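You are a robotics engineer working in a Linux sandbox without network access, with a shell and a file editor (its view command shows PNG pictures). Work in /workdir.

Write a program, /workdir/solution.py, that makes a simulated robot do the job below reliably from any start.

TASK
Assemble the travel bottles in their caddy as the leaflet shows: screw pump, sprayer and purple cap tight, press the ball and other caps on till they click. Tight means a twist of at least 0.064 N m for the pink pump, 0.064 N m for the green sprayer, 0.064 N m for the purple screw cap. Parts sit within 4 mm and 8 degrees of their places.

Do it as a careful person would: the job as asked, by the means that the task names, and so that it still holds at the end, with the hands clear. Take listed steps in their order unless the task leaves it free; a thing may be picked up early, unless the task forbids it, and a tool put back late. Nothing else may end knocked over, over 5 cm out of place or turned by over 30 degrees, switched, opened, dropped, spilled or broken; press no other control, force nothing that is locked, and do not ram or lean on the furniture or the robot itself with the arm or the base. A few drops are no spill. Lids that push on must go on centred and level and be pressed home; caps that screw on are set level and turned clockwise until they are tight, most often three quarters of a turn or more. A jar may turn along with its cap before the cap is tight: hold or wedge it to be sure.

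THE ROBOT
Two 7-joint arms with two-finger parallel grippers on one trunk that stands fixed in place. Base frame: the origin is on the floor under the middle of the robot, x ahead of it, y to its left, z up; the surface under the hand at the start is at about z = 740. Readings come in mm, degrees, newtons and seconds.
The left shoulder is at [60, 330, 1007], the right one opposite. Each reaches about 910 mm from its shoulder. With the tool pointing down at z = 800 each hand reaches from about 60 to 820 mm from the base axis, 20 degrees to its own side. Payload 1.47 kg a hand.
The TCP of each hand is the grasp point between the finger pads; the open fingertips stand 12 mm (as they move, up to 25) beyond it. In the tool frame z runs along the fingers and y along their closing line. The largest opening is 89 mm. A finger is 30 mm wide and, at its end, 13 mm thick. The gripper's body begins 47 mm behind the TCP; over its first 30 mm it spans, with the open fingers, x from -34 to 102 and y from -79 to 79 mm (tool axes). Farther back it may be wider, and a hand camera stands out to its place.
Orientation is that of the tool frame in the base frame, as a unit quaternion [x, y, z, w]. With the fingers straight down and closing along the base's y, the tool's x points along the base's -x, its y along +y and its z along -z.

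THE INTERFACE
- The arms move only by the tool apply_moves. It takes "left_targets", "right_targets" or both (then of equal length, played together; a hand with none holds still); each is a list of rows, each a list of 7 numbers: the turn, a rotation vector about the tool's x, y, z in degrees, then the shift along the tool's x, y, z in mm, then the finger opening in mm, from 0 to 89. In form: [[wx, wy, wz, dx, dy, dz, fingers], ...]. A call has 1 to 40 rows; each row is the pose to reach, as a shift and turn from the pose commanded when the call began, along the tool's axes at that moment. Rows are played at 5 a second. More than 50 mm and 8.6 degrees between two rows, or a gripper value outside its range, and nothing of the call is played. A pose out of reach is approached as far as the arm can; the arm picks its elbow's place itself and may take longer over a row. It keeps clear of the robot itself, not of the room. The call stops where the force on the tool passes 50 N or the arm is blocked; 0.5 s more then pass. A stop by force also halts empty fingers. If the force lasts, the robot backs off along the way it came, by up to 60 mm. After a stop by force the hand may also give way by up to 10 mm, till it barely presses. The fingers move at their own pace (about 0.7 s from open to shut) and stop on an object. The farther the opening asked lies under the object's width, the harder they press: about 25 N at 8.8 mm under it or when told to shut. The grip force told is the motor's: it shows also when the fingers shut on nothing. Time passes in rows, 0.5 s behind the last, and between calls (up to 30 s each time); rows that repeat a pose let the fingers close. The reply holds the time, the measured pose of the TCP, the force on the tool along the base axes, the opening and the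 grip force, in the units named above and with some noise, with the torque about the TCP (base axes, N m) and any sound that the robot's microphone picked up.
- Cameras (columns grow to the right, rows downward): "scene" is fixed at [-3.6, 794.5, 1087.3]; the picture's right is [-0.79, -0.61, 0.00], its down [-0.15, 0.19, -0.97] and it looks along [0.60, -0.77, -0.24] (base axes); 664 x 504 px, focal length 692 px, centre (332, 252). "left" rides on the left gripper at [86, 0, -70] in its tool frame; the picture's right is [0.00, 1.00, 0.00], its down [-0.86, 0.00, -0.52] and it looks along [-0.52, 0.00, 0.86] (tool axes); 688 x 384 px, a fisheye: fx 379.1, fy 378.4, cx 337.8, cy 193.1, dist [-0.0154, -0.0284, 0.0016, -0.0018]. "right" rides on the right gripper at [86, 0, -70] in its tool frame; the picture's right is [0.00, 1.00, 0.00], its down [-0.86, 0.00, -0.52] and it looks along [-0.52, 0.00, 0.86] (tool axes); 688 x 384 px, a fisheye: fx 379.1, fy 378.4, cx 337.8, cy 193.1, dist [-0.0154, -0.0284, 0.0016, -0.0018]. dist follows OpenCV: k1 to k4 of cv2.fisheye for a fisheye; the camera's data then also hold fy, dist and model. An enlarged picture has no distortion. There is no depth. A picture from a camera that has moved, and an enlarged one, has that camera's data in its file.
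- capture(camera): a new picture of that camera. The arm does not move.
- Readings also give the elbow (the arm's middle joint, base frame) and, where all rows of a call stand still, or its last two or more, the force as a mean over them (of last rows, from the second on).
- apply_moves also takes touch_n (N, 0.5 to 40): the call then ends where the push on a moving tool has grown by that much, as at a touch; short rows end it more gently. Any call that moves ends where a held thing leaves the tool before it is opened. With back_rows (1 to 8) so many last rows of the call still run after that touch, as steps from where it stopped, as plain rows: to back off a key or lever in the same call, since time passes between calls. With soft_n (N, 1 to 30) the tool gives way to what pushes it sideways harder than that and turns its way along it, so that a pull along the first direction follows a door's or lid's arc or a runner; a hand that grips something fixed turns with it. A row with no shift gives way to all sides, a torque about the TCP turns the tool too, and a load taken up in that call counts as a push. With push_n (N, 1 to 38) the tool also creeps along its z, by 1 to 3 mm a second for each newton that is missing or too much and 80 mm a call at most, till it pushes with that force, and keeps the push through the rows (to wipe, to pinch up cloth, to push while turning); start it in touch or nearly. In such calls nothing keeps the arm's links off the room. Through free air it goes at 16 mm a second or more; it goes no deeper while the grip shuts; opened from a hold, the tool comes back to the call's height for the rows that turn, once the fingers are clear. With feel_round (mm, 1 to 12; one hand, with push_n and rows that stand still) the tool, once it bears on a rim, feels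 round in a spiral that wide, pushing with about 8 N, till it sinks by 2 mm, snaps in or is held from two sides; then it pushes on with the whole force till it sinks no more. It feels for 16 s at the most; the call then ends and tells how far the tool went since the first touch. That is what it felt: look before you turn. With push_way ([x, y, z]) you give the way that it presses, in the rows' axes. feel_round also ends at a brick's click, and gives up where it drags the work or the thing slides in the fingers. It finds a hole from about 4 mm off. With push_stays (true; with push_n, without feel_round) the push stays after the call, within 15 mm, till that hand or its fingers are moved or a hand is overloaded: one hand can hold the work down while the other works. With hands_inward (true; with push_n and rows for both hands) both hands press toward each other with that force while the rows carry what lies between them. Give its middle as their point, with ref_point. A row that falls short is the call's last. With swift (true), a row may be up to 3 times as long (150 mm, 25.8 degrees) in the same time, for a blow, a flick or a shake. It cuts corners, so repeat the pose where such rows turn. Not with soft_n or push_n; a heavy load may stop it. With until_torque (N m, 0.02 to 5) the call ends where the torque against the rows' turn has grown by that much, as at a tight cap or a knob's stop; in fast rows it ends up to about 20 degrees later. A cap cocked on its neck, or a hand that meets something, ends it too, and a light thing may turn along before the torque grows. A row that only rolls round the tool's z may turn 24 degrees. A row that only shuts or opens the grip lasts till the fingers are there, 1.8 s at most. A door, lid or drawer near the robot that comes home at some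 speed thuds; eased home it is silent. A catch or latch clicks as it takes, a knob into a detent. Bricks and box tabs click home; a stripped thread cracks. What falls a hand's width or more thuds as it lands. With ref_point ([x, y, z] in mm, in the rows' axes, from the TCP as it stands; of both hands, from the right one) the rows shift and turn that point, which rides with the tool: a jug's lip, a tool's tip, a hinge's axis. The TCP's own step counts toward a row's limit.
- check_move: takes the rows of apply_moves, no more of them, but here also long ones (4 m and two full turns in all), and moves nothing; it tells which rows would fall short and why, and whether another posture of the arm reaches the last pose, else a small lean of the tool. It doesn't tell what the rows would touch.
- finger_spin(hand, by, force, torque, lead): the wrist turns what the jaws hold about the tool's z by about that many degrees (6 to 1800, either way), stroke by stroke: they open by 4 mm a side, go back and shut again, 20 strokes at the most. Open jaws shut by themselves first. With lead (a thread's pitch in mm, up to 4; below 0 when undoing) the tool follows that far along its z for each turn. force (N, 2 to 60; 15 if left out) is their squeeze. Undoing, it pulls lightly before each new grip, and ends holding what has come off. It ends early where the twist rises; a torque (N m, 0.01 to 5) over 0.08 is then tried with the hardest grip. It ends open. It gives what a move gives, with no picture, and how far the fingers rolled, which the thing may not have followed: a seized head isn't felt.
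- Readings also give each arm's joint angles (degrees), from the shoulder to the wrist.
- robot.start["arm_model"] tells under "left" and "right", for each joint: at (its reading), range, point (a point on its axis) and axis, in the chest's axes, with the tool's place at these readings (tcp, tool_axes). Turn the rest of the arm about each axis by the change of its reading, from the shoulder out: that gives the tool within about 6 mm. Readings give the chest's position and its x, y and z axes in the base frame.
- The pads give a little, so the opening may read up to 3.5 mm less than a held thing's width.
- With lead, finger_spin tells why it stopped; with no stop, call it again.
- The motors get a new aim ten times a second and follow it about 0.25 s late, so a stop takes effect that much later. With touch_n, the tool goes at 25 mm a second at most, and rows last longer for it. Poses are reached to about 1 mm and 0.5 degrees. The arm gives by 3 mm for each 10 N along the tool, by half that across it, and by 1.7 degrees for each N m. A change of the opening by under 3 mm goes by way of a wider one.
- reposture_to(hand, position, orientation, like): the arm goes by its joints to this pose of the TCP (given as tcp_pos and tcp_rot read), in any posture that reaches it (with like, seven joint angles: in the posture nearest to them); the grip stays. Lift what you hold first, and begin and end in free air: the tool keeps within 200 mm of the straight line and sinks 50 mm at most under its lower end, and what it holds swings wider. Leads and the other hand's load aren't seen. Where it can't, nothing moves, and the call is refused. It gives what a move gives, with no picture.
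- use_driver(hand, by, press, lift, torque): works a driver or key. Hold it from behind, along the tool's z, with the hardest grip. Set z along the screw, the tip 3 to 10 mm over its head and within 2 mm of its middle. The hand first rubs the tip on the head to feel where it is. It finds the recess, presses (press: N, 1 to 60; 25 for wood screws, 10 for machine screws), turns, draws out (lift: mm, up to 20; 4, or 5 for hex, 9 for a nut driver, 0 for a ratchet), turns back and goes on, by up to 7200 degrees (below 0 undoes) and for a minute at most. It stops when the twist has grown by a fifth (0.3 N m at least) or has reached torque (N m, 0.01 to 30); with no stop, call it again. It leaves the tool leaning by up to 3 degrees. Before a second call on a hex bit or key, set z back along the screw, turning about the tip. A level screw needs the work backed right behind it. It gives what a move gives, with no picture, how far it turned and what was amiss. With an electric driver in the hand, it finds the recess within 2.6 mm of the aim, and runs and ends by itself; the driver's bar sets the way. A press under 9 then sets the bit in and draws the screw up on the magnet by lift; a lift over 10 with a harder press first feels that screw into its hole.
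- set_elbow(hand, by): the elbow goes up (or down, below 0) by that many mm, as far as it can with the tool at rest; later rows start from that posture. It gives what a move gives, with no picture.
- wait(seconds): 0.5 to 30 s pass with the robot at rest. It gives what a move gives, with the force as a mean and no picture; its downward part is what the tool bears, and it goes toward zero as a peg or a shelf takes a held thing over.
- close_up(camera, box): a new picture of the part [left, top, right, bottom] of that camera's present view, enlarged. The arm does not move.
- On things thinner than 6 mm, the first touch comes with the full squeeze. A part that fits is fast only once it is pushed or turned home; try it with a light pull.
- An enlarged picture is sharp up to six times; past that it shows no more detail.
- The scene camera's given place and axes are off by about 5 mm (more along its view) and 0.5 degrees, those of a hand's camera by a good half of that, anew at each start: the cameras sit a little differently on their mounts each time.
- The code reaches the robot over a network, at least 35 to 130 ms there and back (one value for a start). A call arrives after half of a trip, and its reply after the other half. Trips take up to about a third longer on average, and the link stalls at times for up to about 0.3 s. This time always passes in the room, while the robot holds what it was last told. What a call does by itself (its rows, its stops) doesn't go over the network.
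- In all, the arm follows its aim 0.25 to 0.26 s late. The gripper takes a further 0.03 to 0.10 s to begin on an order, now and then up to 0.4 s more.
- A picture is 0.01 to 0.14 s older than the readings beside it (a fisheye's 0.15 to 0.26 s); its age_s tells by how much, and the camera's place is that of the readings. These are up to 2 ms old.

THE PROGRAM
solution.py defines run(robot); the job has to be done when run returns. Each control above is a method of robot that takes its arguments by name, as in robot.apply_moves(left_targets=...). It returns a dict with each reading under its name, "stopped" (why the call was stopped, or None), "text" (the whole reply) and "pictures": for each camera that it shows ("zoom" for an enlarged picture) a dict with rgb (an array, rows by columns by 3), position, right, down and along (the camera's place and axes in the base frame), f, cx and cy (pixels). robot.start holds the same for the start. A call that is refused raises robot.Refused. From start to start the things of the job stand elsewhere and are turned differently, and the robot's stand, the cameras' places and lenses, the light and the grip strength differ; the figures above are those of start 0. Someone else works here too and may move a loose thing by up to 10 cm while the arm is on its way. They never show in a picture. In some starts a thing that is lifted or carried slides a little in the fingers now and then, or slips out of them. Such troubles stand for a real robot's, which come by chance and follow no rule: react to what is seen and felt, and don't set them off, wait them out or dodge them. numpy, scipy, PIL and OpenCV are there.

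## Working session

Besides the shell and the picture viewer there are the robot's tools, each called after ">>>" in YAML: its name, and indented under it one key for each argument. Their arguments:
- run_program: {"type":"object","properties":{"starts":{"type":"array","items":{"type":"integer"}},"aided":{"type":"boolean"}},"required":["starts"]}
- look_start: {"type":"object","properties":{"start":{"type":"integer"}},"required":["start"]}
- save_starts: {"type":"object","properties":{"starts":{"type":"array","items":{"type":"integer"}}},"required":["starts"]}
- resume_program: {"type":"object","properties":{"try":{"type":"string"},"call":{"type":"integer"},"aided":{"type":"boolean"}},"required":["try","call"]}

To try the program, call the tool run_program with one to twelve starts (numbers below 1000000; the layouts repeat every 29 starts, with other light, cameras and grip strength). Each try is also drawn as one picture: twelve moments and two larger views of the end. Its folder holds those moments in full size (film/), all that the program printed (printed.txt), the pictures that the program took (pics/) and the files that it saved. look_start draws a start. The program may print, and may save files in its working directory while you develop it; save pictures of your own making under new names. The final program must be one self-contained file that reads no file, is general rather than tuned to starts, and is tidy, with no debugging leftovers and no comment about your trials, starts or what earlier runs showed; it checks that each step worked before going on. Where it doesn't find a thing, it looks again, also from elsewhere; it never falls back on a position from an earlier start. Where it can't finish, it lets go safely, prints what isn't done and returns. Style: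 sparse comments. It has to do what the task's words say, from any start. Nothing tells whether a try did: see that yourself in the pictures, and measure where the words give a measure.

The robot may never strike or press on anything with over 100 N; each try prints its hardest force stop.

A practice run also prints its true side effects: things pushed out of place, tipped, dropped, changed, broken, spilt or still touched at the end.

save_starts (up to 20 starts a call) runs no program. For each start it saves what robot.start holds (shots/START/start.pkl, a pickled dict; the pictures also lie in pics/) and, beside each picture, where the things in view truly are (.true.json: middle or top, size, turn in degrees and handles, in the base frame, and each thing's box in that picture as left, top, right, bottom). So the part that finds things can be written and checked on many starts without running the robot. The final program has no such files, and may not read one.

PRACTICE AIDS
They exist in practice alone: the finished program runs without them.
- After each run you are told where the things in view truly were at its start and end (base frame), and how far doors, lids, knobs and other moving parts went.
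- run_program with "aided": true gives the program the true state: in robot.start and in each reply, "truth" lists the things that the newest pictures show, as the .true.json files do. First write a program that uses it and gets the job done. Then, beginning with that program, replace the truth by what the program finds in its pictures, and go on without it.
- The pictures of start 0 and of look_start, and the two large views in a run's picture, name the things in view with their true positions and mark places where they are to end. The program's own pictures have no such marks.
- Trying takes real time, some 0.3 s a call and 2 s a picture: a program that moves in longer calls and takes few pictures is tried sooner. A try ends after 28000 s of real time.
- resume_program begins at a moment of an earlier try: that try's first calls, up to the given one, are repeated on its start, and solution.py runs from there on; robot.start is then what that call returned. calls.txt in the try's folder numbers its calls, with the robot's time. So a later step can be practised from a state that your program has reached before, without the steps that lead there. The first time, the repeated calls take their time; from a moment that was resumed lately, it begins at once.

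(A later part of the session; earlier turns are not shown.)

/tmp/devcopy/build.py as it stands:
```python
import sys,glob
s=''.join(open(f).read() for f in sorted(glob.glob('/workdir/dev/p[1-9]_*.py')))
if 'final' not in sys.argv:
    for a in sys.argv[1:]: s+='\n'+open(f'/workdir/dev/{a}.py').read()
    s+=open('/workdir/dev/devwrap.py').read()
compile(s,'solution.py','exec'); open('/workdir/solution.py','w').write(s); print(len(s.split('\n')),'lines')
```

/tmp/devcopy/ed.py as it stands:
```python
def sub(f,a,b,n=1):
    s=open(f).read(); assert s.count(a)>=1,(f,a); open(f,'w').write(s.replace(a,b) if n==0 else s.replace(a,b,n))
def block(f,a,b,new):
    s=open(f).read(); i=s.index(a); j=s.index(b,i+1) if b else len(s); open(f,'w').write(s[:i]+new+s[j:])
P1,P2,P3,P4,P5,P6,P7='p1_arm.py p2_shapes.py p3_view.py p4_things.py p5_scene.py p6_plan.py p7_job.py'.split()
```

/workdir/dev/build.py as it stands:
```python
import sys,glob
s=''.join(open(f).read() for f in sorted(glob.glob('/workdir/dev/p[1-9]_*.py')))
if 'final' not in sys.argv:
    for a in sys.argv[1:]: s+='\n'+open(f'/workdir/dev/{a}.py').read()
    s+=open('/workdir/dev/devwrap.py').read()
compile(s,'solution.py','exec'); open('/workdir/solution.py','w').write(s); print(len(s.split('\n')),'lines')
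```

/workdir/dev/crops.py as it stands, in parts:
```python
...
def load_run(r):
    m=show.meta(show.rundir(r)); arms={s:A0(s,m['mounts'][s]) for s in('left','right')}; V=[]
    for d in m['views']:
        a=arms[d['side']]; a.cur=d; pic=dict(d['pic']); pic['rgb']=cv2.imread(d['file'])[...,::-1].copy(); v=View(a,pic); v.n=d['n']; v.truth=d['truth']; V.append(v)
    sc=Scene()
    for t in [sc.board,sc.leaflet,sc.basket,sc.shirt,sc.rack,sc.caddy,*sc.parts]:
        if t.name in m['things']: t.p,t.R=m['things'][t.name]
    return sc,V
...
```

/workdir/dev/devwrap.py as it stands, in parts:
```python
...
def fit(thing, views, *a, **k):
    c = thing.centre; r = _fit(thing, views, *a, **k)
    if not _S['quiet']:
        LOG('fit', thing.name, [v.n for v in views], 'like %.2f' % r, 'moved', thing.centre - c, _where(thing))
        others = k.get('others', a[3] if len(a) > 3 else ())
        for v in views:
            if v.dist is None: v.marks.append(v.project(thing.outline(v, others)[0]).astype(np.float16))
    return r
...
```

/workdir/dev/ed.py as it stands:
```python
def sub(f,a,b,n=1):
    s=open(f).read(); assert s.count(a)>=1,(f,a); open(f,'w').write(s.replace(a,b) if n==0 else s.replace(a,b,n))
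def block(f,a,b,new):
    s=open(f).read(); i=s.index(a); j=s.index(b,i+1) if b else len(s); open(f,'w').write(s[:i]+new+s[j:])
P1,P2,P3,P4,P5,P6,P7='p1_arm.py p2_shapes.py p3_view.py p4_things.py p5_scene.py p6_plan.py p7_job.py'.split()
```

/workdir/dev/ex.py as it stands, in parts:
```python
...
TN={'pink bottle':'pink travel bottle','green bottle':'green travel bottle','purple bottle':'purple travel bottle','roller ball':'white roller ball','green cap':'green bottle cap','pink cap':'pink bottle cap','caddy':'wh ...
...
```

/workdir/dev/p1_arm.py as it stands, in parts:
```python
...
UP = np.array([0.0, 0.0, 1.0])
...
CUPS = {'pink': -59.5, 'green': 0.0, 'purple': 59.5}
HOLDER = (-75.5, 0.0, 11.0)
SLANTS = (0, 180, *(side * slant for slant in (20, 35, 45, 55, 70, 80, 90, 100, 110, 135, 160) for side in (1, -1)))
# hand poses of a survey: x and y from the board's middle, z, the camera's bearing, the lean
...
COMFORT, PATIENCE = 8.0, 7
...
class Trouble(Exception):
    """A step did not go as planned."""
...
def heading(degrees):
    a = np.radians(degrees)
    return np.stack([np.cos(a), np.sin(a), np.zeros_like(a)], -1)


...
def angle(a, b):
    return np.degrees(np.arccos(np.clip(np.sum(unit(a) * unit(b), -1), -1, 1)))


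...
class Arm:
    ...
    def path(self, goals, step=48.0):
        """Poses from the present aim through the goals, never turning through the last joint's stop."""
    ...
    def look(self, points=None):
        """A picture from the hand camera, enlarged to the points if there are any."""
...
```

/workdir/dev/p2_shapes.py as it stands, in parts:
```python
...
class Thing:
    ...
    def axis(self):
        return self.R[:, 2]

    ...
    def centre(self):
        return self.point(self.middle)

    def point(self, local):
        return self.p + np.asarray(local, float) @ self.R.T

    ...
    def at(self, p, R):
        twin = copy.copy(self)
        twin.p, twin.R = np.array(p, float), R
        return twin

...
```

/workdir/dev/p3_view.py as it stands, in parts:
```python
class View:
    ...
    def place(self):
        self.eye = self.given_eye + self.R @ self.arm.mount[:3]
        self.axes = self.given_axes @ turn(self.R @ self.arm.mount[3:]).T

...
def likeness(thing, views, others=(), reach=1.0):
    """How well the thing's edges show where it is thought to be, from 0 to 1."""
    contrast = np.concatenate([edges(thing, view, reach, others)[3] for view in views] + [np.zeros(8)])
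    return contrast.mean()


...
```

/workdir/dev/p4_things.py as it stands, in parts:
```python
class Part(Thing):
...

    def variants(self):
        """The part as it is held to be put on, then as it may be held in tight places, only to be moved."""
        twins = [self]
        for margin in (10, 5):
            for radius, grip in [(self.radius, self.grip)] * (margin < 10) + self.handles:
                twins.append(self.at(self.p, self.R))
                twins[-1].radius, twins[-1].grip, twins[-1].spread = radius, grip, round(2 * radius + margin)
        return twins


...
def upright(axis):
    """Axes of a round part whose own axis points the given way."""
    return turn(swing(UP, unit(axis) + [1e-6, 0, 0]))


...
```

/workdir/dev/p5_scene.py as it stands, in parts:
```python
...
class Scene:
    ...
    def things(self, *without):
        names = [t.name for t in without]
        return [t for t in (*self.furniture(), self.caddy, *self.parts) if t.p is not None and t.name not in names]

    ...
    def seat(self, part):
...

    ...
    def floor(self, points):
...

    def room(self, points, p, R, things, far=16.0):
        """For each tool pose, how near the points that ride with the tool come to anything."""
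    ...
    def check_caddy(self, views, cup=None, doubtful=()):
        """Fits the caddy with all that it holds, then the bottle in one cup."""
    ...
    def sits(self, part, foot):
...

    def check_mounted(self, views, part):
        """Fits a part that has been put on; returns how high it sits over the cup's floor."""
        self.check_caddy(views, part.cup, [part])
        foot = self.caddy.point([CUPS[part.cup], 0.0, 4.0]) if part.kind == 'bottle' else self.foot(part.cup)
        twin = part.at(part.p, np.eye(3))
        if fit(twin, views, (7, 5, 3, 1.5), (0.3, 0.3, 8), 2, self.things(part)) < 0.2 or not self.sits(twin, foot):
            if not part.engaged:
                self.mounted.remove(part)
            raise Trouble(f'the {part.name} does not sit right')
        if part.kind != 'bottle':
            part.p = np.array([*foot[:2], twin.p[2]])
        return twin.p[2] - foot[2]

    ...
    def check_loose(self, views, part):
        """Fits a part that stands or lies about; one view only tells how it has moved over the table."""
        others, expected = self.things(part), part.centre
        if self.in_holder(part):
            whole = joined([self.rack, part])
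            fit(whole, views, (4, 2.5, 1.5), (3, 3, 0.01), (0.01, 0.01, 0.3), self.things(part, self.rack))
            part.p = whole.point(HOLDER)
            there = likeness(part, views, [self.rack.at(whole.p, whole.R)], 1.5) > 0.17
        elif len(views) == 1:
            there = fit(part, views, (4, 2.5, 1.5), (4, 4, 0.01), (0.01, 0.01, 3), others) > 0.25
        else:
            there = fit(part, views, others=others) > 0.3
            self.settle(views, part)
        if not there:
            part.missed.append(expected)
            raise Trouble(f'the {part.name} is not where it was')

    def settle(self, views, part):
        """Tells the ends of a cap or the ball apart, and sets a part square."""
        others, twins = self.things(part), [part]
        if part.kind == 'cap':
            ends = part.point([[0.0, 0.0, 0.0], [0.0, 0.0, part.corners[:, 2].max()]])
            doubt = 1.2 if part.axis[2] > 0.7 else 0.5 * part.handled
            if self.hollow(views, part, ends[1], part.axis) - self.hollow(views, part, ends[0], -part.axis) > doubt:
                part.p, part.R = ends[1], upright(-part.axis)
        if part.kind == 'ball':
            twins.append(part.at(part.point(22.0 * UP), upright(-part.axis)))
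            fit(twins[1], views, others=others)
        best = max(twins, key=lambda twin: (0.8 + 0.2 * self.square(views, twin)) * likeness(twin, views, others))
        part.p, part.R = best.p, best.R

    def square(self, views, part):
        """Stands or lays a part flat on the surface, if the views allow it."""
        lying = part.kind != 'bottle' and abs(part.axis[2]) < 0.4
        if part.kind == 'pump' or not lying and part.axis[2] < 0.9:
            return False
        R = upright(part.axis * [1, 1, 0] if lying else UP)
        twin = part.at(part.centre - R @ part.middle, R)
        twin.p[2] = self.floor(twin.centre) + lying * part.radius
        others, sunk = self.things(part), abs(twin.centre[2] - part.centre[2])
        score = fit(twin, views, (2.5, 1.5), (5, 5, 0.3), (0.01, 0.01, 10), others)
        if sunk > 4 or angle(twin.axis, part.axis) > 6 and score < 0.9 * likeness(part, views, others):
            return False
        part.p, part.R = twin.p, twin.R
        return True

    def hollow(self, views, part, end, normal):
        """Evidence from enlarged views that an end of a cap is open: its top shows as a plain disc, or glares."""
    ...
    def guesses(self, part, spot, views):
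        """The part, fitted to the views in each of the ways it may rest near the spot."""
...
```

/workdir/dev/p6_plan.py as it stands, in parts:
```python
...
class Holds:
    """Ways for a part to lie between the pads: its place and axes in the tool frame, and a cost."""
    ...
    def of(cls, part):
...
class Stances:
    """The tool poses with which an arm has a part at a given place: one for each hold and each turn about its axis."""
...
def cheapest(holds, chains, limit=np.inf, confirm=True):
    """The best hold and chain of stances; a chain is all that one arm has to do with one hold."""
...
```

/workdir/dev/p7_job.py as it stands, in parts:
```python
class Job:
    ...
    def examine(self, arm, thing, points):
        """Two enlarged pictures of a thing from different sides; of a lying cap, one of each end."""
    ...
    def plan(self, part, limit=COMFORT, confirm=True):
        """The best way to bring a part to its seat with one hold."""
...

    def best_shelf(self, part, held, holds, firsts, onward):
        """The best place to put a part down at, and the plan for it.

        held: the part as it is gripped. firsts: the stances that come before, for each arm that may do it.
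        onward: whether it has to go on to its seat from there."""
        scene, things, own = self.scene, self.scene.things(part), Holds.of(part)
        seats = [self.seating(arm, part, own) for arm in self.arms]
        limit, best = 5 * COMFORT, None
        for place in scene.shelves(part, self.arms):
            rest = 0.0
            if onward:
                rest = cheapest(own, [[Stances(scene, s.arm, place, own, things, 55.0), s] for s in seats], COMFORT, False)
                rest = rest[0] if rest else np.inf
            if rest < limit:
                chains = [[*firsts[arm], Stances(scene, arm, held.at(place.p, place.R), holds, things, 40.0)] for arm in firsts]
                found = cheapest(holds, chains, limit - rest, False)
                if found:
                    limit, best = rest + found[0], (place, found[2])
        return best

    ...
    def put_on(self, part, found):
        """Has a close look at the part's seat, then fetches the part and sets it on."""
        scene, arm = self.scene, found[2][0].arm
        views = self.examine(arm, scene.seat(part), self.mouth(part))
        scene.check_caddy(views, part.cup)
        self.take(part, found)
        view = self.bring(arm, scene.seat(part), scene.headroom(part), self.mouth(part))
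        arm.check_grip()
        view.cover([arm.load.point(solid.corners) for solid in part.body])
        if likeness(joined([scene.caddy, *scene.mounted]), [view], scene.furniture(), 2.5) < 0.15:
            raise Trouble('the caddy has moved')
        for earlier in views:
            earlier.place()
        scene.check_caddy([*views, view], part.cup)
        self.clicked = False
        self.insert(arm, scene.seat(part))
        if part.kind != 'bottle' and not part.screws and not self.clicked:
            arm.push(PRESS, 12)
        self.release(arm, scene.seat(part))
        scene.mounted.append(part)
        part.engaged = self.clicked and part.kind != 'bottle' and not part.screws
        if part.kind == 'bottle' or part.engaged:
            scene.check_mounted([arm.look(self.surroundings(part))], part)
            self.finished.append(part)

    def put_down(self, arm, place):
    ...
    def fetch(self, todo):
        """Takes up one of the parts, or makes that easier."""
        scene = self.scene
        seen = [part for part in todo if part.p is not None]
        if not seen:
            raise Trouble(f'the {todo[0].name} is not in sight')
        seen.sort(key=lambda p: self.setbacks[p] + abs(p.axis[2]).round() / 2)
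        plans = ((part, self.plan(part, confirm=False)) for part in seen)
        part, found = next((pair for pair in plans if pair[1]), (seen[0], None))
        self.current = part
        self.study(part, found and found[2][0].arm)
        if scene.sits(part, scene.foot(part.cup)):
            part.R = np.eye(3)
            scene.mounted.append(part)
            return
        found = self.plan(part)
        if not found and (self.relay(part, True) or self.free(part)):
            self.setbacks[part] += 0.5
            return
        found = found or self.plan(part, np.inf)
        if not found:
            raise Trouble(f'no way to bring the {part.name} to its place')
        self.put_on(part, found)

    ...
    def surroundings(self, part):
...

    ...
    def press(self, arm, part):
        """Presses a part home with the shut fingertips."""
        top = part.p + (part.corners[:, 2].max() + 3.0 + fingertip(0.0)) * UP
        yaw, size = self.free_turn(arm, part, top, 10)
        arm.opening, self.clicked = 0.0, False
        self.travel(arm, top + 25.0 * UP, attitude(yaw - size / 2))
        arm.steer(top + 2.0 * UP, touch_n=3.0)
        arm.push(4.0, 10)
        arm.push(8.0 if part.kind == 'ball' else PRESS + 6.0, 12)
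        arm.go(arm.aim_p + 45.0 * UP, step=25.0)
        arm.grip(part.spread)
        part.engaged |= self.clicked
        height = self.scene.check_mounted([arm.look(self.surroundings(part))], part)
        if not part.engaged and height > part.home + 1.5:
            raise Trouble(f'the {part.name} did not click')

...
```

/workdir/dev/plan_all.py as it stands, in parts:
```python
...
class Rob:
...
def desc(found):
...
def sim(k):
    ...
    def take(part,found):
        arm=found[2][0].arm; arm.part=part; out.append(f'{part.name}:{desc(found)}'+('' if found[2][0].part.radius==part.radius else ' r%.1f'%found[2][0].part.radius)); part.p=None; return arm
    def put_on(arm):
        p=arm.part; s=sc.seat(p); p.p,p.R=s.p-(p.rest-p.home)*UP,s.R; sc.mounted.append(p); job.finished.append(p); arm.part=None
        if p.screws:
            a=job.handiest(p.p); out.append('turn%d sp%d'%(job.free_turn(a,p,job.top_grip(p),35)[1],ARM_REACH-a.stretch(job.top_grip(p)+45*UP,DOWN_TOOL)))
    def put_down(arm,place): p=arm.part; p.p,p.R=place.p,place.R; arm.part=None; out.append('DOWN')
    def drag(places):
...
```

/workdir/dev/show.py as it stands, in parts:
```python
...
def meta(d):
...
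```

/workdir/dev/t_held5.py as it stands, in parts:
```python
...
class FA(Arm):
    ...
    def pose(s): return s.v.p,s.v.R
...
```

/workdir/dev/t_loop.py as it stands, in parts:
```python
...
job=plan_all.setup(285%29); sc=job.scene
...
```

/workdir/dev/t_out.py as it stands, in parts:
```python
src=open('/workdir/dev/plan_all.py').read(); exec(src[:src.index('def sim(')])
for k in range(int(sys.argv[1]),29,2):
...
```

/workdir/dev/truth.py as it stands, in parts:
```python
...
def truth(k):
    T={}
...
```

```bash
cd /workdir/dev; for p in "green sprayer" "pink pump"; do for f in ../runs/03[0134]*/log.txt; do awk -v P="$p" '$0 ~ "fit "P" \\[[0-9]*, [0-9]*\\]" {t=$NF} $0 ~ "> put_on "P {printf "%s:%s ", t, $NF}' $f; done | tr ' ' '\n' | sed 's/,(.*//' | sort -n | tr '\n' ' '; echo; done; cat > t_loop2.py <<'E'
src=open('t_loop.py').read().split('for p,t,az in')[0]; exec(src)
import plan_all as PA
g=PA.Holds.of.__func__.__globals__
for extra in ((),(50,),(47,50),(47,)):
  g['SLANTS']=(0,180,*(s*a for a in (20,35,45,55,70,80,90,100,110,135,160,*extra) for s in (1,-1)))
  for part,cases in ((sc.steps[1][1],((106,764.1),(94,760.5))),):
    for p,az in (([463.2,-241.8],-41),([500.4,-190.5],-1),([645.7,-76.1],89),([511.8,121.9],135)):
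      o=''
      for t,z in cases:
        part.p=np.array([*p,z]); part.R=upright(np.cos(np.radians(t))*UP+np.sin(np.radians(t))*heading(np.array(float(az))))
        f=job.plan(part,np.inf,False)
        if not f: o+=' None'; continue
        c,h,ch=f; H=PA.Holds.of(part)
        o+=f' | {t} {PA.desc(f)} hold {H.cost[h]:.1f} room '+str([float(sc.room(s.points,s.pose(h)[0][None],s.pose(h)[1][None],s.things,7.0).round(1)[0]) for s in ch])
      print(extra,p,o)
E
python3 t_loop2.py
```

```text
90:(5.46,339 94:(4.60,240 94:(4.73,240 94:(4.74,240 94:(4.74,240 94:(4.77,240 94:(4.83,240 94:(4.86,240 94:(4.93,240 94:(5.00,246 94:(5.02,246 94:(5.04,240 94:(5.06,240 94:(5.06,246 94:(5.10,240 94:(5.13,246 94:(5.21,246 94:(5.22,246 94:(5.49,345 94:(5.52,345 94:(5.54,339 94:(5.69,345 94:(5.86,345 94:(6.13,345 94:(6.17,445 94:(6.49,445 106:(6.66,429 106:(6.96,429 106:(6.98,429 106:(7.10,429 106:(7.45,429 106:(7.46,429 106:(7.47,429 106:(7.54,429 
87:(6.35,345 90:(4.64,240 90:(4.77,240 90:(4.93,339 90:(5.14,345 90:(7.49,429 94:(4.63,240 94:(4.70,240 94:(4.73,240 94:(4.80,240 94:(4.82,240 94:(5.03,246 94:(5.04,246 94:(5.04,246 94:(5.06,240 94:(5.08,246 94:(5.35,345 94:(5.36,246 94:(5.37,339 94:(5.42,345 94:(5.59,339 94:(5.67,345 94:(6.31,345 94:(6.64,445 94:(6.89,429 94:(7.14,339 96:(5.45,345 105:(5.95,345 105:(6.10,345 105:(7.22,429 105:(7.50,429 105:(7.59,429 108:(6.53,422 
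() [463.2, -241.8]  | 106 r c13.2 51/55 hold 1.3 room [4.0, 0.5] | 94 r c6.2 49/45 hold 1.5 room [7.0, 2.1]
() [500.4, -190.5]  None | 94 r c11.2 39/55 hold 1.3 room [5.8, 0.5]
() [645.7, -76.1]  | 106 l c11.5 51/55 hold 1.3 room [6.9, 0.5] | 94 l c5.5 49/45 hold 1.5 room [7.0, 2.1]
() [511.8, 121.9]  | 106 l c11.5 51/55 hold 1.3 room [6.9, 0.5] | 94 l c5.1 59/35 hold 1.6 room [7.0, 3.8]
(50,) [463.2, -241.8]  | 106 r c13.2 51/55 hold 1.3 room [4.0, 0.5] | 94 r c6.2 49/45 hold 1.5 room [7.0, 2.1]
(50,) [500.4, -190.5]  None | 94 r c11.2 39/55 hold 1.3 room [5.8, 0.5]
(50,) [645.7, -76.1]  | 106 l c11.5 51/55 hold 1.3 room [6.9, 0.5] | 94 l c5.5 49/45 hold 1.5 room [7.0, 2.1]
(50,) [511.8, 121.9]  | 106 l c6.6 56/50 hold 1.2 room [5.2, 1.5] | 94 l c5.1 59/35 hold 1.6 room [7.0, 3.8]
(47, 50) [463.2, -241.8]  | 106 r c13.2 51/55 hold 1.3 room [4.0, 0.5] | 94 r c6.2 49/45 hold 1.5 room [7.0, 2.1]
(47, 50) [500.4, -190.5]  None | 94 r c11.2 39/55 hold 1.3 room [5.8, 0.5]
(47, 50) [645.7, -76.1]  | 106 l c11.5 51/55 hold 1.3 room [6.9, 0.5] | 94 l c5.5 49/45 hold 1.5 room [7.0, 2.1]
(47, 50) [511.8, 121.9]  | 106 l c6.3 59/47 hold 1.6 room [7.0, 1.6] | 94 l c5.1 59/35 hold 1.6 room [7.0, 3.8]
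(47,) [463.2, -241.8]  | 106 r c13.2 51/55 hold 1.3 room [4.0, 0.5] | 94 r c6.2 49/45 hold 1.5 room [7.0, 2.1]
(47,) [500.4, -190.5]  None | 94 r c11.2 39/55 hold 1.3 room [5.8, 0.5]
(47,) [645.7, -76.1]  | 106 l c11.5 51/55 hold 1.3 room [6.9, 0.5] | 94 l c5.5 49/45 hold 1.5 room [7.0, 2.1]
(47,) [511.8, 121.9]  | 106 l c6.3 59/47 hold 1.6 room [7.0, 1.6] | 94 l c5.1 59/35 hold 1.6 room [7.0, 3.8]
```

```bash
cd /workdir/dev; for p in "green sprayer" "pink pump"; do for f in ../runs/0[23]*/log.txt; do awk -v P="$p" '$0 ~ "fit "P" \\[[0-9]*, [0-9]*\\]" {if (r) {printf "%s>%s\n", t, $NF; r=0}; t=$NF} $0 ~ "> put_down .* "P {r=1}' $f; done | sort | uniq -c | sort -rn | awk '{printf "%s x%s, ", $2,$1} END {print ""}'; done; python3 show.py 3 400 s285 378 419 490 034_start283 2>/dev/null || true; grep -n "fit green sprayer \[[0-9]*, [0-9]*\]" ../runs/034_start283/log.txt ../runs/034_start237/log.txt | cut -c1-170
```

```text
106>106 x47, 106>94 x37, 94>94 x5, 94>106 x4, 90>94 x4, 91>94 x3, 128>94 x3, 108>94 x2, 82>94 x1, 106>96 x1, 
94>94 x19, 105>105 x9, 90>94 x5, 105>94 x4, 96>96 x2, 90>90 x2, 127>94 x2, 118>94 x2, 105>90 x2, 94>90 x1, 94>105 x1, 93>94 x1, 105>96 x1, 
../runs/034_start283/log.txt:249:   fit green sprayer [160, 164] like 0.73 moved [-1.2 -5.3  1.3] p[531.3  46.8 763.5] tilt 105.3 az -52 ERR[-0.6 -0.2 -0.8] truetilt 106
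../runs/034_start283/log.txt:299:   fit green sprayer [193, 197] like 0.73 moved [-0.2 -1.   1.5] p[440.6 -91.6 761.5] tilt 93.8 az -89 ERR[ 0.5 -0.1 -0.1] truetilt 94
../runs/034_start283/log.txt:362:  fit green sprayer [234, 238] like 0.64 moved [-0.  -0.   0.6] p[458.6  79.8 821.5] tilt 0.2 az -0 ERR[-0.4 -0.2 -0. ] truetilt 0
../runs/034_start237/log.txt:509:   fit green sprayer [348, 352] like 0.74 moved [ 2.9 -1.9  0.5] p[410.8 -66.9 760.5] tilt 94.6 az 41 ERR[ 0.9 -0.1 -1. ] truetilt 94
../runs/034_start237/log.txt:563:   fit green sprayer [386, 390] like 0.75 moved [ 2.5  0.1 -0.7] p[575.6 115.9 761.2] tilt 94.3 az 180 ERR[ 1.1 -0.1 -0.3] truetilt 94
../runs/034_start237/log.txt:628:  fit green sprayer [429, 433] like 0.67 moved [ 0.  -0.1  0.1] p[472.9 -80.3 820.7] tilt 0.4 az 0 ERR[ 0.9 -0.3 -0.8] truetilt 0
```

```bash
cd /workdir/dev; cat > e.py <<'E'
from ed import *
sub(P1,"(20, 35, 45, 55, 70,","(20, 35, 43, 48, 55, 70,")
sub(P4,'''    def variants(self):''','''    def drooped(self):
        """The part as it may come to rest once it is laid down; a pump sinks onto its head."""
        return self.at(self.p, upright(self.axis - 0.29 * UP)) if self.kind == 'pump' else self

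    def variants(self):''')
sub(P7,'''                rest = cheapest(own, [[Stances(scene, s.arm, place, own, things, 55.0), s] for s in seats], COMFORT, False)
                rest = rest[0] if rest else np.inf
''','''                chains = [[Stances(scene, seat.arm, place.drooped(), own, things, 55.0), seat] for seat in seats]
                rest = (cheapest(own, chains, min(limit, 2 * COMFORT), False) or [np.inf])[0]
''')
sub(P7,'''        found = self.plan(part)
        if not found and (self.relay''','''        found = self.plan(part, COMFORT + 2.5 * len(part.shelved))
        if not found and (self.relay''')
# cap poses
sub(P5,'''            there = fit(part, views, (4, 2.5, 1.5), (4, 4, 0.01), (0.01, 0.01, 3), others) > 0.25
        else:
            there = fit(part, views, others=others) > 0.3
''','''            there = fit(part, views, (4, 2.5, 1.5), (4, 4, 0.01), (0.01, 0.01, 3), others) > 0.21
        else:
            if part.kind == 'cap':
                self.compare_ways(views, part)
            there = fit(part, views, others=others) > 0.3
''')
sub(P5,'''    def settle(self, views, part):''','''    def compare_ways(self, views, part):
        """A cap is about as tall as wide: from afar, one that stands may have passed for one that lies."""
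        others, spot = self.things(part), np.array([*part.centre[:2], self.floor(part.centre)])
        twins = [part.at(part.p, part.R), *(twin for _, twin in self.guesses(part, spot, views))]
        scores = np.array([fit(twin, views, others=others) for twin in twins]) * [1.1, 1.0, 1.0]
        part.p, part.R = twins[scores.argmax()].p, twins[scores.argmax()].R

    def settle(self, views, part):''')
E
python3 e.py; cat ex.py | head -20; cat > t_ways.py <<'E'
from crops import *
import re,os
bad=0;n=0
for d in sorted(glob.glob('/workdir/runs/0*_start*')):
    if not os.path.exists(d+'/pics') or not os.path.exists(d+'/meta.pkl') or int(d.split('/')[-1][:3])<33 and 'all' not in sys.argv: continue
    L=open(d+'/log.txt').read().split('\n')
    try: sc,V=load_run(d.split('/')[-1])
    except AssertionError: continue
    M={v.n:v for v in V}
    for i,l in enumerate(L):
        m=re.search(r'check_loose \(v(\d+),v(\d+)\) (.* cap)',l)
        if not m: continue
        vs=[M[int(m[1])],M[int(m[2])]]; part=next(p for p in sc.parts if p.name==m[3])
        t=vs[-1].truth[TN.get(part.name,part.name)]; c=np.array(t['centre'],float); out=[]
        for p in sc.parts: p.p=None
        sc.mounted=[]
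        mm=re.search(r'tilt ([\d.]+) az (-?\d+)',L[i+1]); ax=np.cos(np.radians(float(mm[1])))*UP+np.sin(np.radians(float(mm[1])))*heading(np.array(float(mm[2])))
        t0=time.process_time()
        for a in (ax,UP,heading(np.array(t['yaw']+20.))):
            part.R=upright(a); part.p=c+[1,-1,0]-part.R@[0,0,part.corners[:,2].max()/2]
            try: sc.check_loose(vs,part); e=np.linalg.norm(part.point([0,0,part.corners[:,2].max()/2])-c); out.append((round(angle(part.axis,UP)),round(float(e),1),round(float(likeness(part,vs)),2)))
            except Trouble: out.append((999,0,0))
        n+=1; wrong=[abs(o[0]-t['tilt'])>8 or o[1]>3 for o in out]
        if any(wrong): bad+=1; print(d[-12:],m[3],m[1],m[2],'true',t['tilt'],out,'cpu %.1f'%((time.process_time()-t0)/3),flush=True)
print(n,bad)
E
python3 build.py; timeout 550 python3 t_ways.py
```

```text
import sys,time,glob
for f in sorted(glob.glob('/workdir/dev/p[1-9]_*.py')): exec(compile(open(f).read(),f,'exec'))
exec(open('/workdir/dev/fake.py').read())
np.set_printoptions(precision=2,suppress=True,linewidth=200)
def draw(v,things,scale=1,others=(),crop=None,size=None):
    im=cv2.resize(v.rgb[...,::-1],None,fx=scale,fy=scale,interpolation=cv2.INTER_CUBIC)
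    for t in things:
        P,N,C=t.outline(v,others)
        for u in v.project(P): cv2.circle(im,tuple((((u+.5)*scale-.5)*16).astype(int).tolist()),14,(0,0,255) if 'pink' not in t.name else (0,255,255),-1,cv2.LINE_AA,4)
    if crop is not None:
        c=((v.project(crop[0])+.5)*scale); h=int(crop[1]/v.pixel_size(crop[0])*scale)
        im=cv2.getRectSubPix(im,(2*h,2*h),(float(c[0]),float(c[1])))
        if size: im=cv2.resize(im,(size,size),interpolation=cv2.INTER_AREA if 2*h>size else cv2.INTER_CUBIC)
    return im
def prep(run):
    V,arms=views(View,run); T={}
    for v in V: T.update(v.truth)
    S=[v for v in V if v.tag in('survey','start')]
    for a in arms.values(): a.cast=colour_cast([v for v in S if v.arm is a])
    b=T['blue felt board']; board=make_board().at([*b['centre'][:2],748],turn([0,0,b['yaw']]))
2034 lines
033_start242 green cap 729 733 true 90 [(90, 0.6, 0.57), (23, 1.0, 0.59), (23, 1.0, 0.59)] cpu 0.3
034_start237 purple screw cap 535 539 true 90 [(90, 0.4, 0.51), (22, 0.6, 0.46), (90, 0.4, 0.51)] cpu 0.2
034_start286 green cap 857 864 true 90 [(90, 0.9, 0.65), (0, 1.4, 0.52), (90, 0.9, 0.65)] cpu 0.2
034_start289 green cap 616 621 true 90 [(90, 1.3, 0.42), (14, 2.4, 0.44), (14, 2.4, 0.42)] cpu 0.2
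31 4
```

```bash
cd /workdir/dev; cat > e.py <<'E'
from ed import *
sub(P5,'''            if part.kind == 'cap':
                self.compare_ways(views, part)
''','')
block(P5,'    def compare_ways(','    def square(','''    def settle(self, views, part):
        """Picks the likeliest way for a part to rest, and tells its ends apart."""
        others, rivals = self.things(part), []
        if part.kind == 'ball':
            rivals = [part.at(part.point(22.0 * UP), upright(-part.axis))]
        if part.kind == 'cap':  # about as tall as wide: one that stands may pass for one that lies
            guesses = self.guesses(part, np.array([*part.centre[:2], self.floor(part.centre)]), views)
            rivals = [twin for _, twin in guesses if abs(twin.axis @ part.axis) < 0.85]
        for twin in rivals:
            fit(twin, views, others=others)
        best = max([part, *rivals], key=lambda twin: (0.8 + 0.2 * self.square(views, twin)) * likeness(twin, views, others))
        part.p, part.R = best.p, best.R
        if part.kind == 'cap':
            ends = part.point([[0.0, 0.0, 0.0], [0.0, 0.0, part.corners[:, 2].max()]])
            doubt = 1.2 if part.axis[2] > 0.7 else 0.5 * (part.handled and best is part)
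            if self.hollow(views, part, ends[1], part.axis) - self.hollow(views, part, ends[0], -part.axis) > doubt:
                part.p, part.R = ends[1], upright(-part.axis)

''')
E
python3 e.py; python3 build.py; timeout 570 python3 t_ways.py all
```

```text
2029 lines
030_start232 purple screw cap 508 512 true 0 [(0, 1.0, 0.61), (0, 1.0, 0.61), (999, 0, 0)] cpu 0.3
030_start232 pink cap 657 661 true 0 [(0, 0.9, 0.62), (0, 0.9, 0.62), (999, 0, 0)] cpu 0.3
030_start233 purple screw cap 556 560 true 0 [(0, 1.3, 0.51), (0, 1.3, 0.51), (999, 0, 0)] cpu 0.3
030_start233 green cap 676 680 true 0 [(0, 1.8, 0.66), (0, 1.8, 0.66), (999, 0, 0)] cpu 0.3
030_start233 pink cap 728 732 true 0 [(0, 1.8, 0.63), (0, 1.8, 0.63), (999, 0, 0)] cpu 0.3
030_start234 purple screw cap 502 506 true 0 [(0, 1.6, 0.58), (0, 1.6, 0.58), (999, 0, 0)] cpu 0.3
030_start234 pink cap 654 658 true 0 [(0, 1.4, 0.62), (0, 1.4, 0.62), (999, 0, 0)] cpu 0.4
030_start244 purple screw cap 486 490 true 0 [(0, 1.0, 0.59), (0, 1.0, 0.59), (999, 0, 0)] cpu 0.3
030_start244 green cap 594 598 true 0 [(0, 1.4, 0.53), (0, 1.4, 0.53), (999, 0, 0)] cpu 0.3
030_start244 pink cap 641 645 true 0 [(0, 1.3, 0.64), (0, 1.3, 0.64), (999, 0, 0)] cpu 0.3
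030_start249 purple screw cap 462 466 true 0 [(0, 1.9, 0.6), (0, 1.9, 0.6), (999, 0, 0)] cpu 0.3
030_start249 pink cap 620 624 true 0 [(0, 1.8, 0.61), (0, 1.8, 0.61), (999, 0, 0)] cpu 0.3
030_start252 purple screw cap 574 578 true 0 [(0, 1.7, 0.61), (0, 1.7, 0.61), (999, 0, 0)] cpu 0.3
030_start252 green cap 681 685 true 0 [(0, 1.6, 0.63), (0, 1.6, 0.63), (999, 0, 0)] cpu 0.3
030_start252 pink cap 723 727 true 0 [(0, 1.8, 0.62), (0, 1.8, 0.62), (999, 0, 0)] cpu 0.3
030_start252 pink cap 797 803 true 0 [(0, 1.8, 0.63), (0, 1.8, 0.63), (999, 0, 0)] cpu 0.3
030_start255 purple screw cap 551 555 true 0 [(0, 0.8, 0.6), (0, 0.8, 0.6), (999, 0, 0)] cpu 0.3
030_start259 purple screw cap 569 573 true 0 [(0, 1.6, 0.6), (0, 1.6, 0.6), (999, 0, 0)] cpu 0.3
030_start259 green cap 721 725 true 90 [(90, 0.9, 0.43), (90, 0.8, 0.43), (999, 0, 0)] cpu 0.3
030_start259 green cap 754 758 true 90 [(90, 0.9, 0.55), (90, 0.9, 0.55), (999, 0, 0)] cpu 0.3
031_start235 purple screw cap 633 640 true 0 [(0, 1.2, 0.53), (0, 1.2, 0.53), (999, 0, 0)] cpu 0.3
031_start235 pink cap 808 812 true 0 [(0, 1.5, 0.54), (0, 1.5, 0.54), (999, 0, 0)] cpu 0.3
031_start236 purple screw cap 610 614 true 0 [(0, 1.8, 0.59), (0, 1.8, 0.59), (999, 0, 0)] cpu 0.3
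031_start237 purple screw cap 748 755 true 90 [(90, 0.8, 0.51), (90, 0.8, 0.52), (999, 0, 0)] cpu 0.3
031_start237 pink cap 907 911 true 0 [(0, 1.8, 0.58), (0, 1.8, 0.58), (999, 0, 0)] cpu 0.3
031_start238 purple screw cap 620 624 true 0 [(0, 1.7, 0.58), (0, 1.7, 0.58), (999, 0, 0)] cpu 0.4
031_start238 pink cap 779 783 true 0 [(0, 1.4, 0.54), (0, 1.4, 0.54), (999, 0, 0)] cpu 0.3
031_start239 purple screw cap 514 518 true 0 [(0, 1.7, 0.47), (0, 1.7, 0.48), (999, 0, 0)] cpu 0.3
031_start239 pink cap 622 627 true 90 [(90, 1.0, 0.55), (90, 1.0, 0.56), (999, 0, 0)] cpu 0.3
031_start240 pink cap 712 716 true 0 [(0, 1.2, 0.55), (0, 1.2, 0.55), (999, 0, 0)] cpu 0.3
031_start241 purple screw cap 538 542 true 0 [(0, 1.3, 0.61), (0, 1.3, 0.61), (999, 0, 0)] cpu 0.3
031_start241 green cap 659 663 true 0 [(0, 1.2, 0.65), (0, 1.2, 0.65), (999, 0, 0)] cpu 0.4
031_start242 purple screw cap 721 725 true 0 [(0, 1.2, 0.55), (0, 1.2, 0.55), (999, 0, 0)] cpu 0.3
031_start242 pink cap 828 832 true 0 [(0, 1.4, 0.61), (0, 1.4, 0.61), (999, 0, 0)] cpu 0.3
031_start242 green cap 878 882 true 90 [(90, 0.6, 0.48), (90, 0.6, 0.48), (999, 0, 0)] cpu 0.3
031_start242 green cap 909 913 true 90 [(90, 0.3, 0.56), (90, 0.4, 0.5), (999, 0, 0)] cpu 0.3
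031_start243 purple screw cap 758 762 true 0 [(0, 1.7, 0.62), (0, 1.7, 0.62), (999, 0, 0)] cpu 0.3
031_start243 pink cap 910 914 true 0 [(0, 1.4, 0.61), (0, 1.4, 0.61), (999, 0, 0)] cpu 0.3
031_start245 purple screw cap 584 589 true 0 [(0, 1.5, 0.64), (0, 1.5, 0.64), (999, 0, 0)] cpu 0.3
031_start246 purple screw cap 534 538 true 0 [(0, 1.4, 0.6), (0, 1.4, 0.6), (999, 0, 0)] cpu 0.3
031_start246 pink cap 690 694 true 0 [(0, 0.8, 0.6), (0, 0.8, 0.6), (999, 0, 0)] cpu 0.3
031_start246 green cap 731 735 true 0 [(0, 0.6, 0.64), (0, 0.6, 0.64), (999, 0, 0)] cpu 0.4
031_start247 purple screw cap 741 745 true 0 [(0, 1.0, 0.58), (0, 1.0, 0.58), (999, 0, 0)] cpu 0.3
031_start247 pink cap 906 910 true 90 [(90, 2.3, 0.45), (90, 1.2, 0.54), (999, 0, 0)] cpu 0.3
031_start247 pink cap 939 945 true 90 [(90, 0.9, 0.57), (90, 0.9, 0.57), (999, 0, 0)] cpu 0.3
032_start237 purple screw cap 750 754 true 90 [(90, 0.5, 0.49), (90, 0.6, 0.49), (999, 0, 0)] cpu 0.3
032_start237 green cap 864 872 true 0 [(0, 1.1, 0.67), (0, 1.1, 0.67), (999, 0, 0)] cpu 0.3
032_start237 pink cap 914 918 true 0 [(0, 0.8, 0.57), (0, 0.8, 0.58), (999, 0, 0)] cpu 0.3
032_start242 purple screw cap 805 809 true 0 [(0, 0.9, 0.57), (0, 0.9, 0.57), (999, 0, 0)] cpu 0.3
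032_start242 pink cap 911 915 true 0 [(0, 0.9, 0.63), (0, 0.9, 0.63), (999, 0, 0)] cpu 0.3
032_start242 green cap 959 963 true 90 [(90, 0.6, 0.56), (90, 0.6, 0.56), (999, 0, 0)] cpu 0.3
032_start242 green cap 999 1003 true 90 [(90, 1.3, 0.59), (90, 1.3, 0.58), (999, 0, 0)] cpu 0.3
032_start243 purple screw cap 728 732 true 0 [(0, 0.4, 0.63), (0, 0.4, 0.63), (999, 0, 0)] cpu 0.3
032_start243 pink cap 877 881 true 0 [(0, 0.5, 0.62), (0, 0.5, 0.62), (999, 0, 0)] cpu 0.3
032_start279 green cap 1019 1027 true 0 [(0, 1.0, 0.67), (0, 1.0, 0.67), (999, 0, 0)] cpu 0.3
032_start279 pink cap 1066 1070 true 0 [(0, 1.1, 0.58), (0, 1.1, 0.58), (999, 0, 0)] cpu 0.2
032_start280 purple screw cap 771 775 true 0 [(0, 0.6, 0.59), (0, 0.6, 0.59), (999, 0, 0)] cpu 0.3
032_start280 green cap 880 884 true 0 [(0, 1.0, 0.63), (0, 1.0, 0.63), (999, 0, 0)] cpu 0.3
032_start280 pink cap 926 930 true 0 [(0, 0.7, 0.6), (0, 0.7, 0.6), (999, 0, 0)] cpu 0.3
032_start285 purple screw cap 863 867 true 0 [(0, 0.1, 0.52), (0, 0.2, 0.53), (999, 0, 0)] cpu 0.3
032_start285 pink cap 1025 1029 true 0 [(0, 1.0, 0.66), (0, 1.0, 0.66), (999, 0, 0)] cpu 0.4
032_start287 purple screw cap 882 887 true 90 [(90, 0.6, 0.5), (90, 0.6, 0.5), (999, 0, 0)] cpu 0.4
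033_start242 purple screw cap 569 574 true 0 [(0, 0.3, 0.58), (0, 0.3, 0.58), (999, 0, 0)] cpu 0.4
033_start242 pink cap 678 682 true 0 [(0, 1.0, 0.63), (0, 1.0, 0.63), (999, 0, 0)] cpu 0.4
033_start242 green cap 729 733 true 90 [(90, 0.6, 0.57), (90, 0.6, 0.57), (999, 0, 0)] cpu 0.3
033_start242 green cap 767 771 true 90 [(90, 0.6, 0.58), (90, 0.6, 0.58), (999, 0, 0)] cpu 0.4
033_start277 purple screw cap 533 537 true 0 [(0, 1.6, 0.61), (0, 1.6, 0.61), (999, 0, 0)] cpu 0.3
033_start277 pink cap 690 694 true 0 [(0, 1.4, 0.71), (0, 1.4, 0.71), (999, 0, 0)] cpu 0.3
033_start282 purple screw cap 516 520 true 0 [(0, 1.5, 0.59), (0, 1.5, 0.59), (999, 0, 0)] cpu 0.4
033_start282 green cap 631 636 true 0 [(0, 1.2, 0.53), (0, 1.2, 0.53), (999, 0, 0)] cpu 0.3
033_start282 pink cap 720 724 true 0 [(0, 1.3, 0.64), (0, 1.3, 0.64), (999, 0, 0)] cpu 0.3
034_start237 purple screw cap 535 539 true 90 [(90, 0.4, 0.51), (90, 1.5, 0.49), (999, 0, 0)] cpu 0.3
034_start237 green cap 641 645 true 0 [(0, 1.7, 0.67), (0, 1.7, 0.67), (999, 0, 0)] cpu 0.3
034_start237 pink cap 687 691 true 0 [(0, 1.0, 0.57), (0, 1.0, 0.57), (999, 0, 0)] cpu 0.3
034_start279 purple screw cap 527 531 true 0 [(0, 1.1, 0.65), (0, 1.1, 0.65), (999, 0, 0)] cpu 0.4
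034_start279 pink cap 674 679 true 0 [(0, 1.5, 0.58), (0, 1.5, 0.58), (999, 0, 0)] cpu 0.3
034_start283 purple screw cap 523 528 true 0 [(0, 0.7, 0.61), (0, 0.7, 0.61), (999, 0, 0)] cpu 0.3
034_start283 pink cap 670 674 true 0 [(0, 1.3, 0.59), (0, 1.3, 0.59), (999, 0, 0)] cpu 0.4
034_start285 purple screw cap 898 902 true 0 [(0, 0.4, 0.49), (0, 0.4, 0.49), (999, 0, 0)] cpu 0.4
034_start285 pink cap 1061 1065 true 0 [(0, 0.8, 0.66), (0, 0.8, 0.66), (999, 0, 0)] cpu 0.4
034_start286 purple screw cap 516 521 true 90 [(90, 0.8, 0.39), (90, 0.8, 0.39), (999, 0, 0)] cpu 0.3
034_start286 purple screw cap 566 574 true 90 [(90, 0.8, 0.38), (90, 0.8, 0.38), (999, 0, 0)] cpu 0.3
034_start286 purple screw cap 609 614 true 90 [(90, 0.4, 0.6), (90, 0.4, 0.6), (999, 0, 0)] cpu 0.4
034_start286 pink cap 721 725 true 0 [(0, 0.9, 0.64), (0, 0.9, 0.64), (999, 0, 0)] cpu 0.4
034_start286 green cap 857 864 true 90 [(90, 0.9, 0.65), (90, 0.9, 0.65), (999, 0, 0)] cpu 0.4
034_start289 purple screw cap 494 498 true 90 [(90, 1.1, 0.54), (90, 1.1, 0.54), (999, 0, 0)] cpu 0.3
034_start289 green cap 616 621 true 90 [(90, 1.3, 0.42), (90, 1.3, 0.42), (999, 0, 0)] cpu 0.4
034_start289 pink cap 689 693 true 0 [(0, 1.5, 0.63), (0, 1.5, 0.63), (999, 0, 0)] cpu 0.3
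118 88
```

```bash
cd /workdir/dev; cat > e.py <<'E'
from ed import *
sub(P5,'''            there = fit(part, views, others=others) > 0.3
            self.settle(views, part)
''','''            fit(part, views, others=others)
            self.settle(views, part)
            there = likeness(part, views, others) > 0.28
''')
E
python3 e.py; python3 build.py; timeout 570 python3 t_ways.py all | tail -12
```

```text
2030 lines
118 0
```

```bash
cd /workdir/dev; cat > e.py <<'E'
from ed import *
block(P5,'    def check_mounted(','        if part.kind != \'bottle\':\n            part.p = np.array([*foot','''    def check_mounted(self, views, part, decisive=True):
        """Fits a part that has been put on; returns how high it sits over the cup's floor."""
        self.check_caddy(views, part.cup, [part])
        foot = self.caddy.point([CUPS[part.cup], 0.0, 4.0]) if part.kind == 'bottle' else self.foot(part.cup)
        twins = {part.at(part.p, np.eye(3)): reaches for reaches in ((3, 2, 1.5), (7, 5, 3, 1.5))}
        scores = {twin: fit(twin, views, reaches, (0.3, 0.3, 8), 2, self.things(part)) for twin, reaches in twins.items()}
        twin = max(scores, key=scores.get)
        if scores[twin] < 0.2 or not self.sits(twin, foot):
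            if decisive and not part.engaged:
                self.mounted.remove(part)
            raise Trouble(f'the {part.name} does not sit right')
''')
sub(P7,'''            scene.check_mounted([arm.look(self.surroundings(part))], part)
            self.finished.append(part)
''','''            self.verify(arm, part)
            self.finished.append(part)

    def verify(self, arm, part):
        """How high a part sits that the hand has just left; in doubt, it looks again from two other sides."""
        try:
            return self.scene.check_mounted([arm.look(self.surroundings(part))], part, decisive=False)
        except Trouble:
            return self.scene.check_mounted(self.examine(arm, part, self.surroundings(part)), part)
''')
sub(P7,'''        height = self.scene.check_mounted([arm.look(self.surroundings(part))], part)
        if not part.engaged and height > part.home + 1.5:''','''        if self.verify(arm, part) > part.home + 1.5 and not part.engaged:''')
E
python3 e.py; python3 build.py; cat refind.py
python3 - <<'E'
s=open('/workdir/dev/plan_all.py').read()
s=s.replace("""    def put_on(arm):
        p=arm.part;""","""    def put_on(p,found):
        arm=take(p,found);""").replace("p=arm.part; p.p,p.R=place.p,place.R; arm.part=None; out.append('DOWN')","p=arm.part; place=place.drooped(); p.shelved.append(place.centre); p.p,p.R=place.p,place.R; arm.part=None; out.append('DOWN')")
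open('/workdir/dev/plan_all.py','w').write(s)
E
cat pa.sh
```

```text
2038 lines
from crops import *
def refind(r,verbose=True):
    sc,V=load_run(r); V=V[:10]
    g=sc.guesses
    def gg(part,spot,views):
        f=g(part,spot,views)
        if verbose and part.name in sys.argv[2].replace('_',' '): print(part.name,spot,[(round(float(s),2),t.centre.round(),round(angle(t.axis,UP))) for s,t in f])
        return f
    sc.guesses=gg
    sc.find_parts(V,sc.parts)
    return sc,V
if __name__=='__main__': refind(sys.argv[1])
export OMP_NUM_THREADS=1 OPENBLAS_NUM_THREADS=1
echo "$@" | tr ' ' '\n' | timeout 560 xargs -P 2 -n 1 python3 plan_all.py 2>&1 | sed -e 's/ | turn225 sp[0-9]*//g' -e 's/ c[01]\.[0-9] 0\/0//g' -e 's/ | short 0//' | sort -n
```

```bash
cd /workdir/dev; sed -i 's/timeout 560/timeout 1500/' pa.sh; (bash pa.sh $(seq 0 28) > pa2.txt 2>&1; echo done >> pa2.txt) & sleep 570; cat pa2.txt | cut -c1-260
```

```text
(no output)
```

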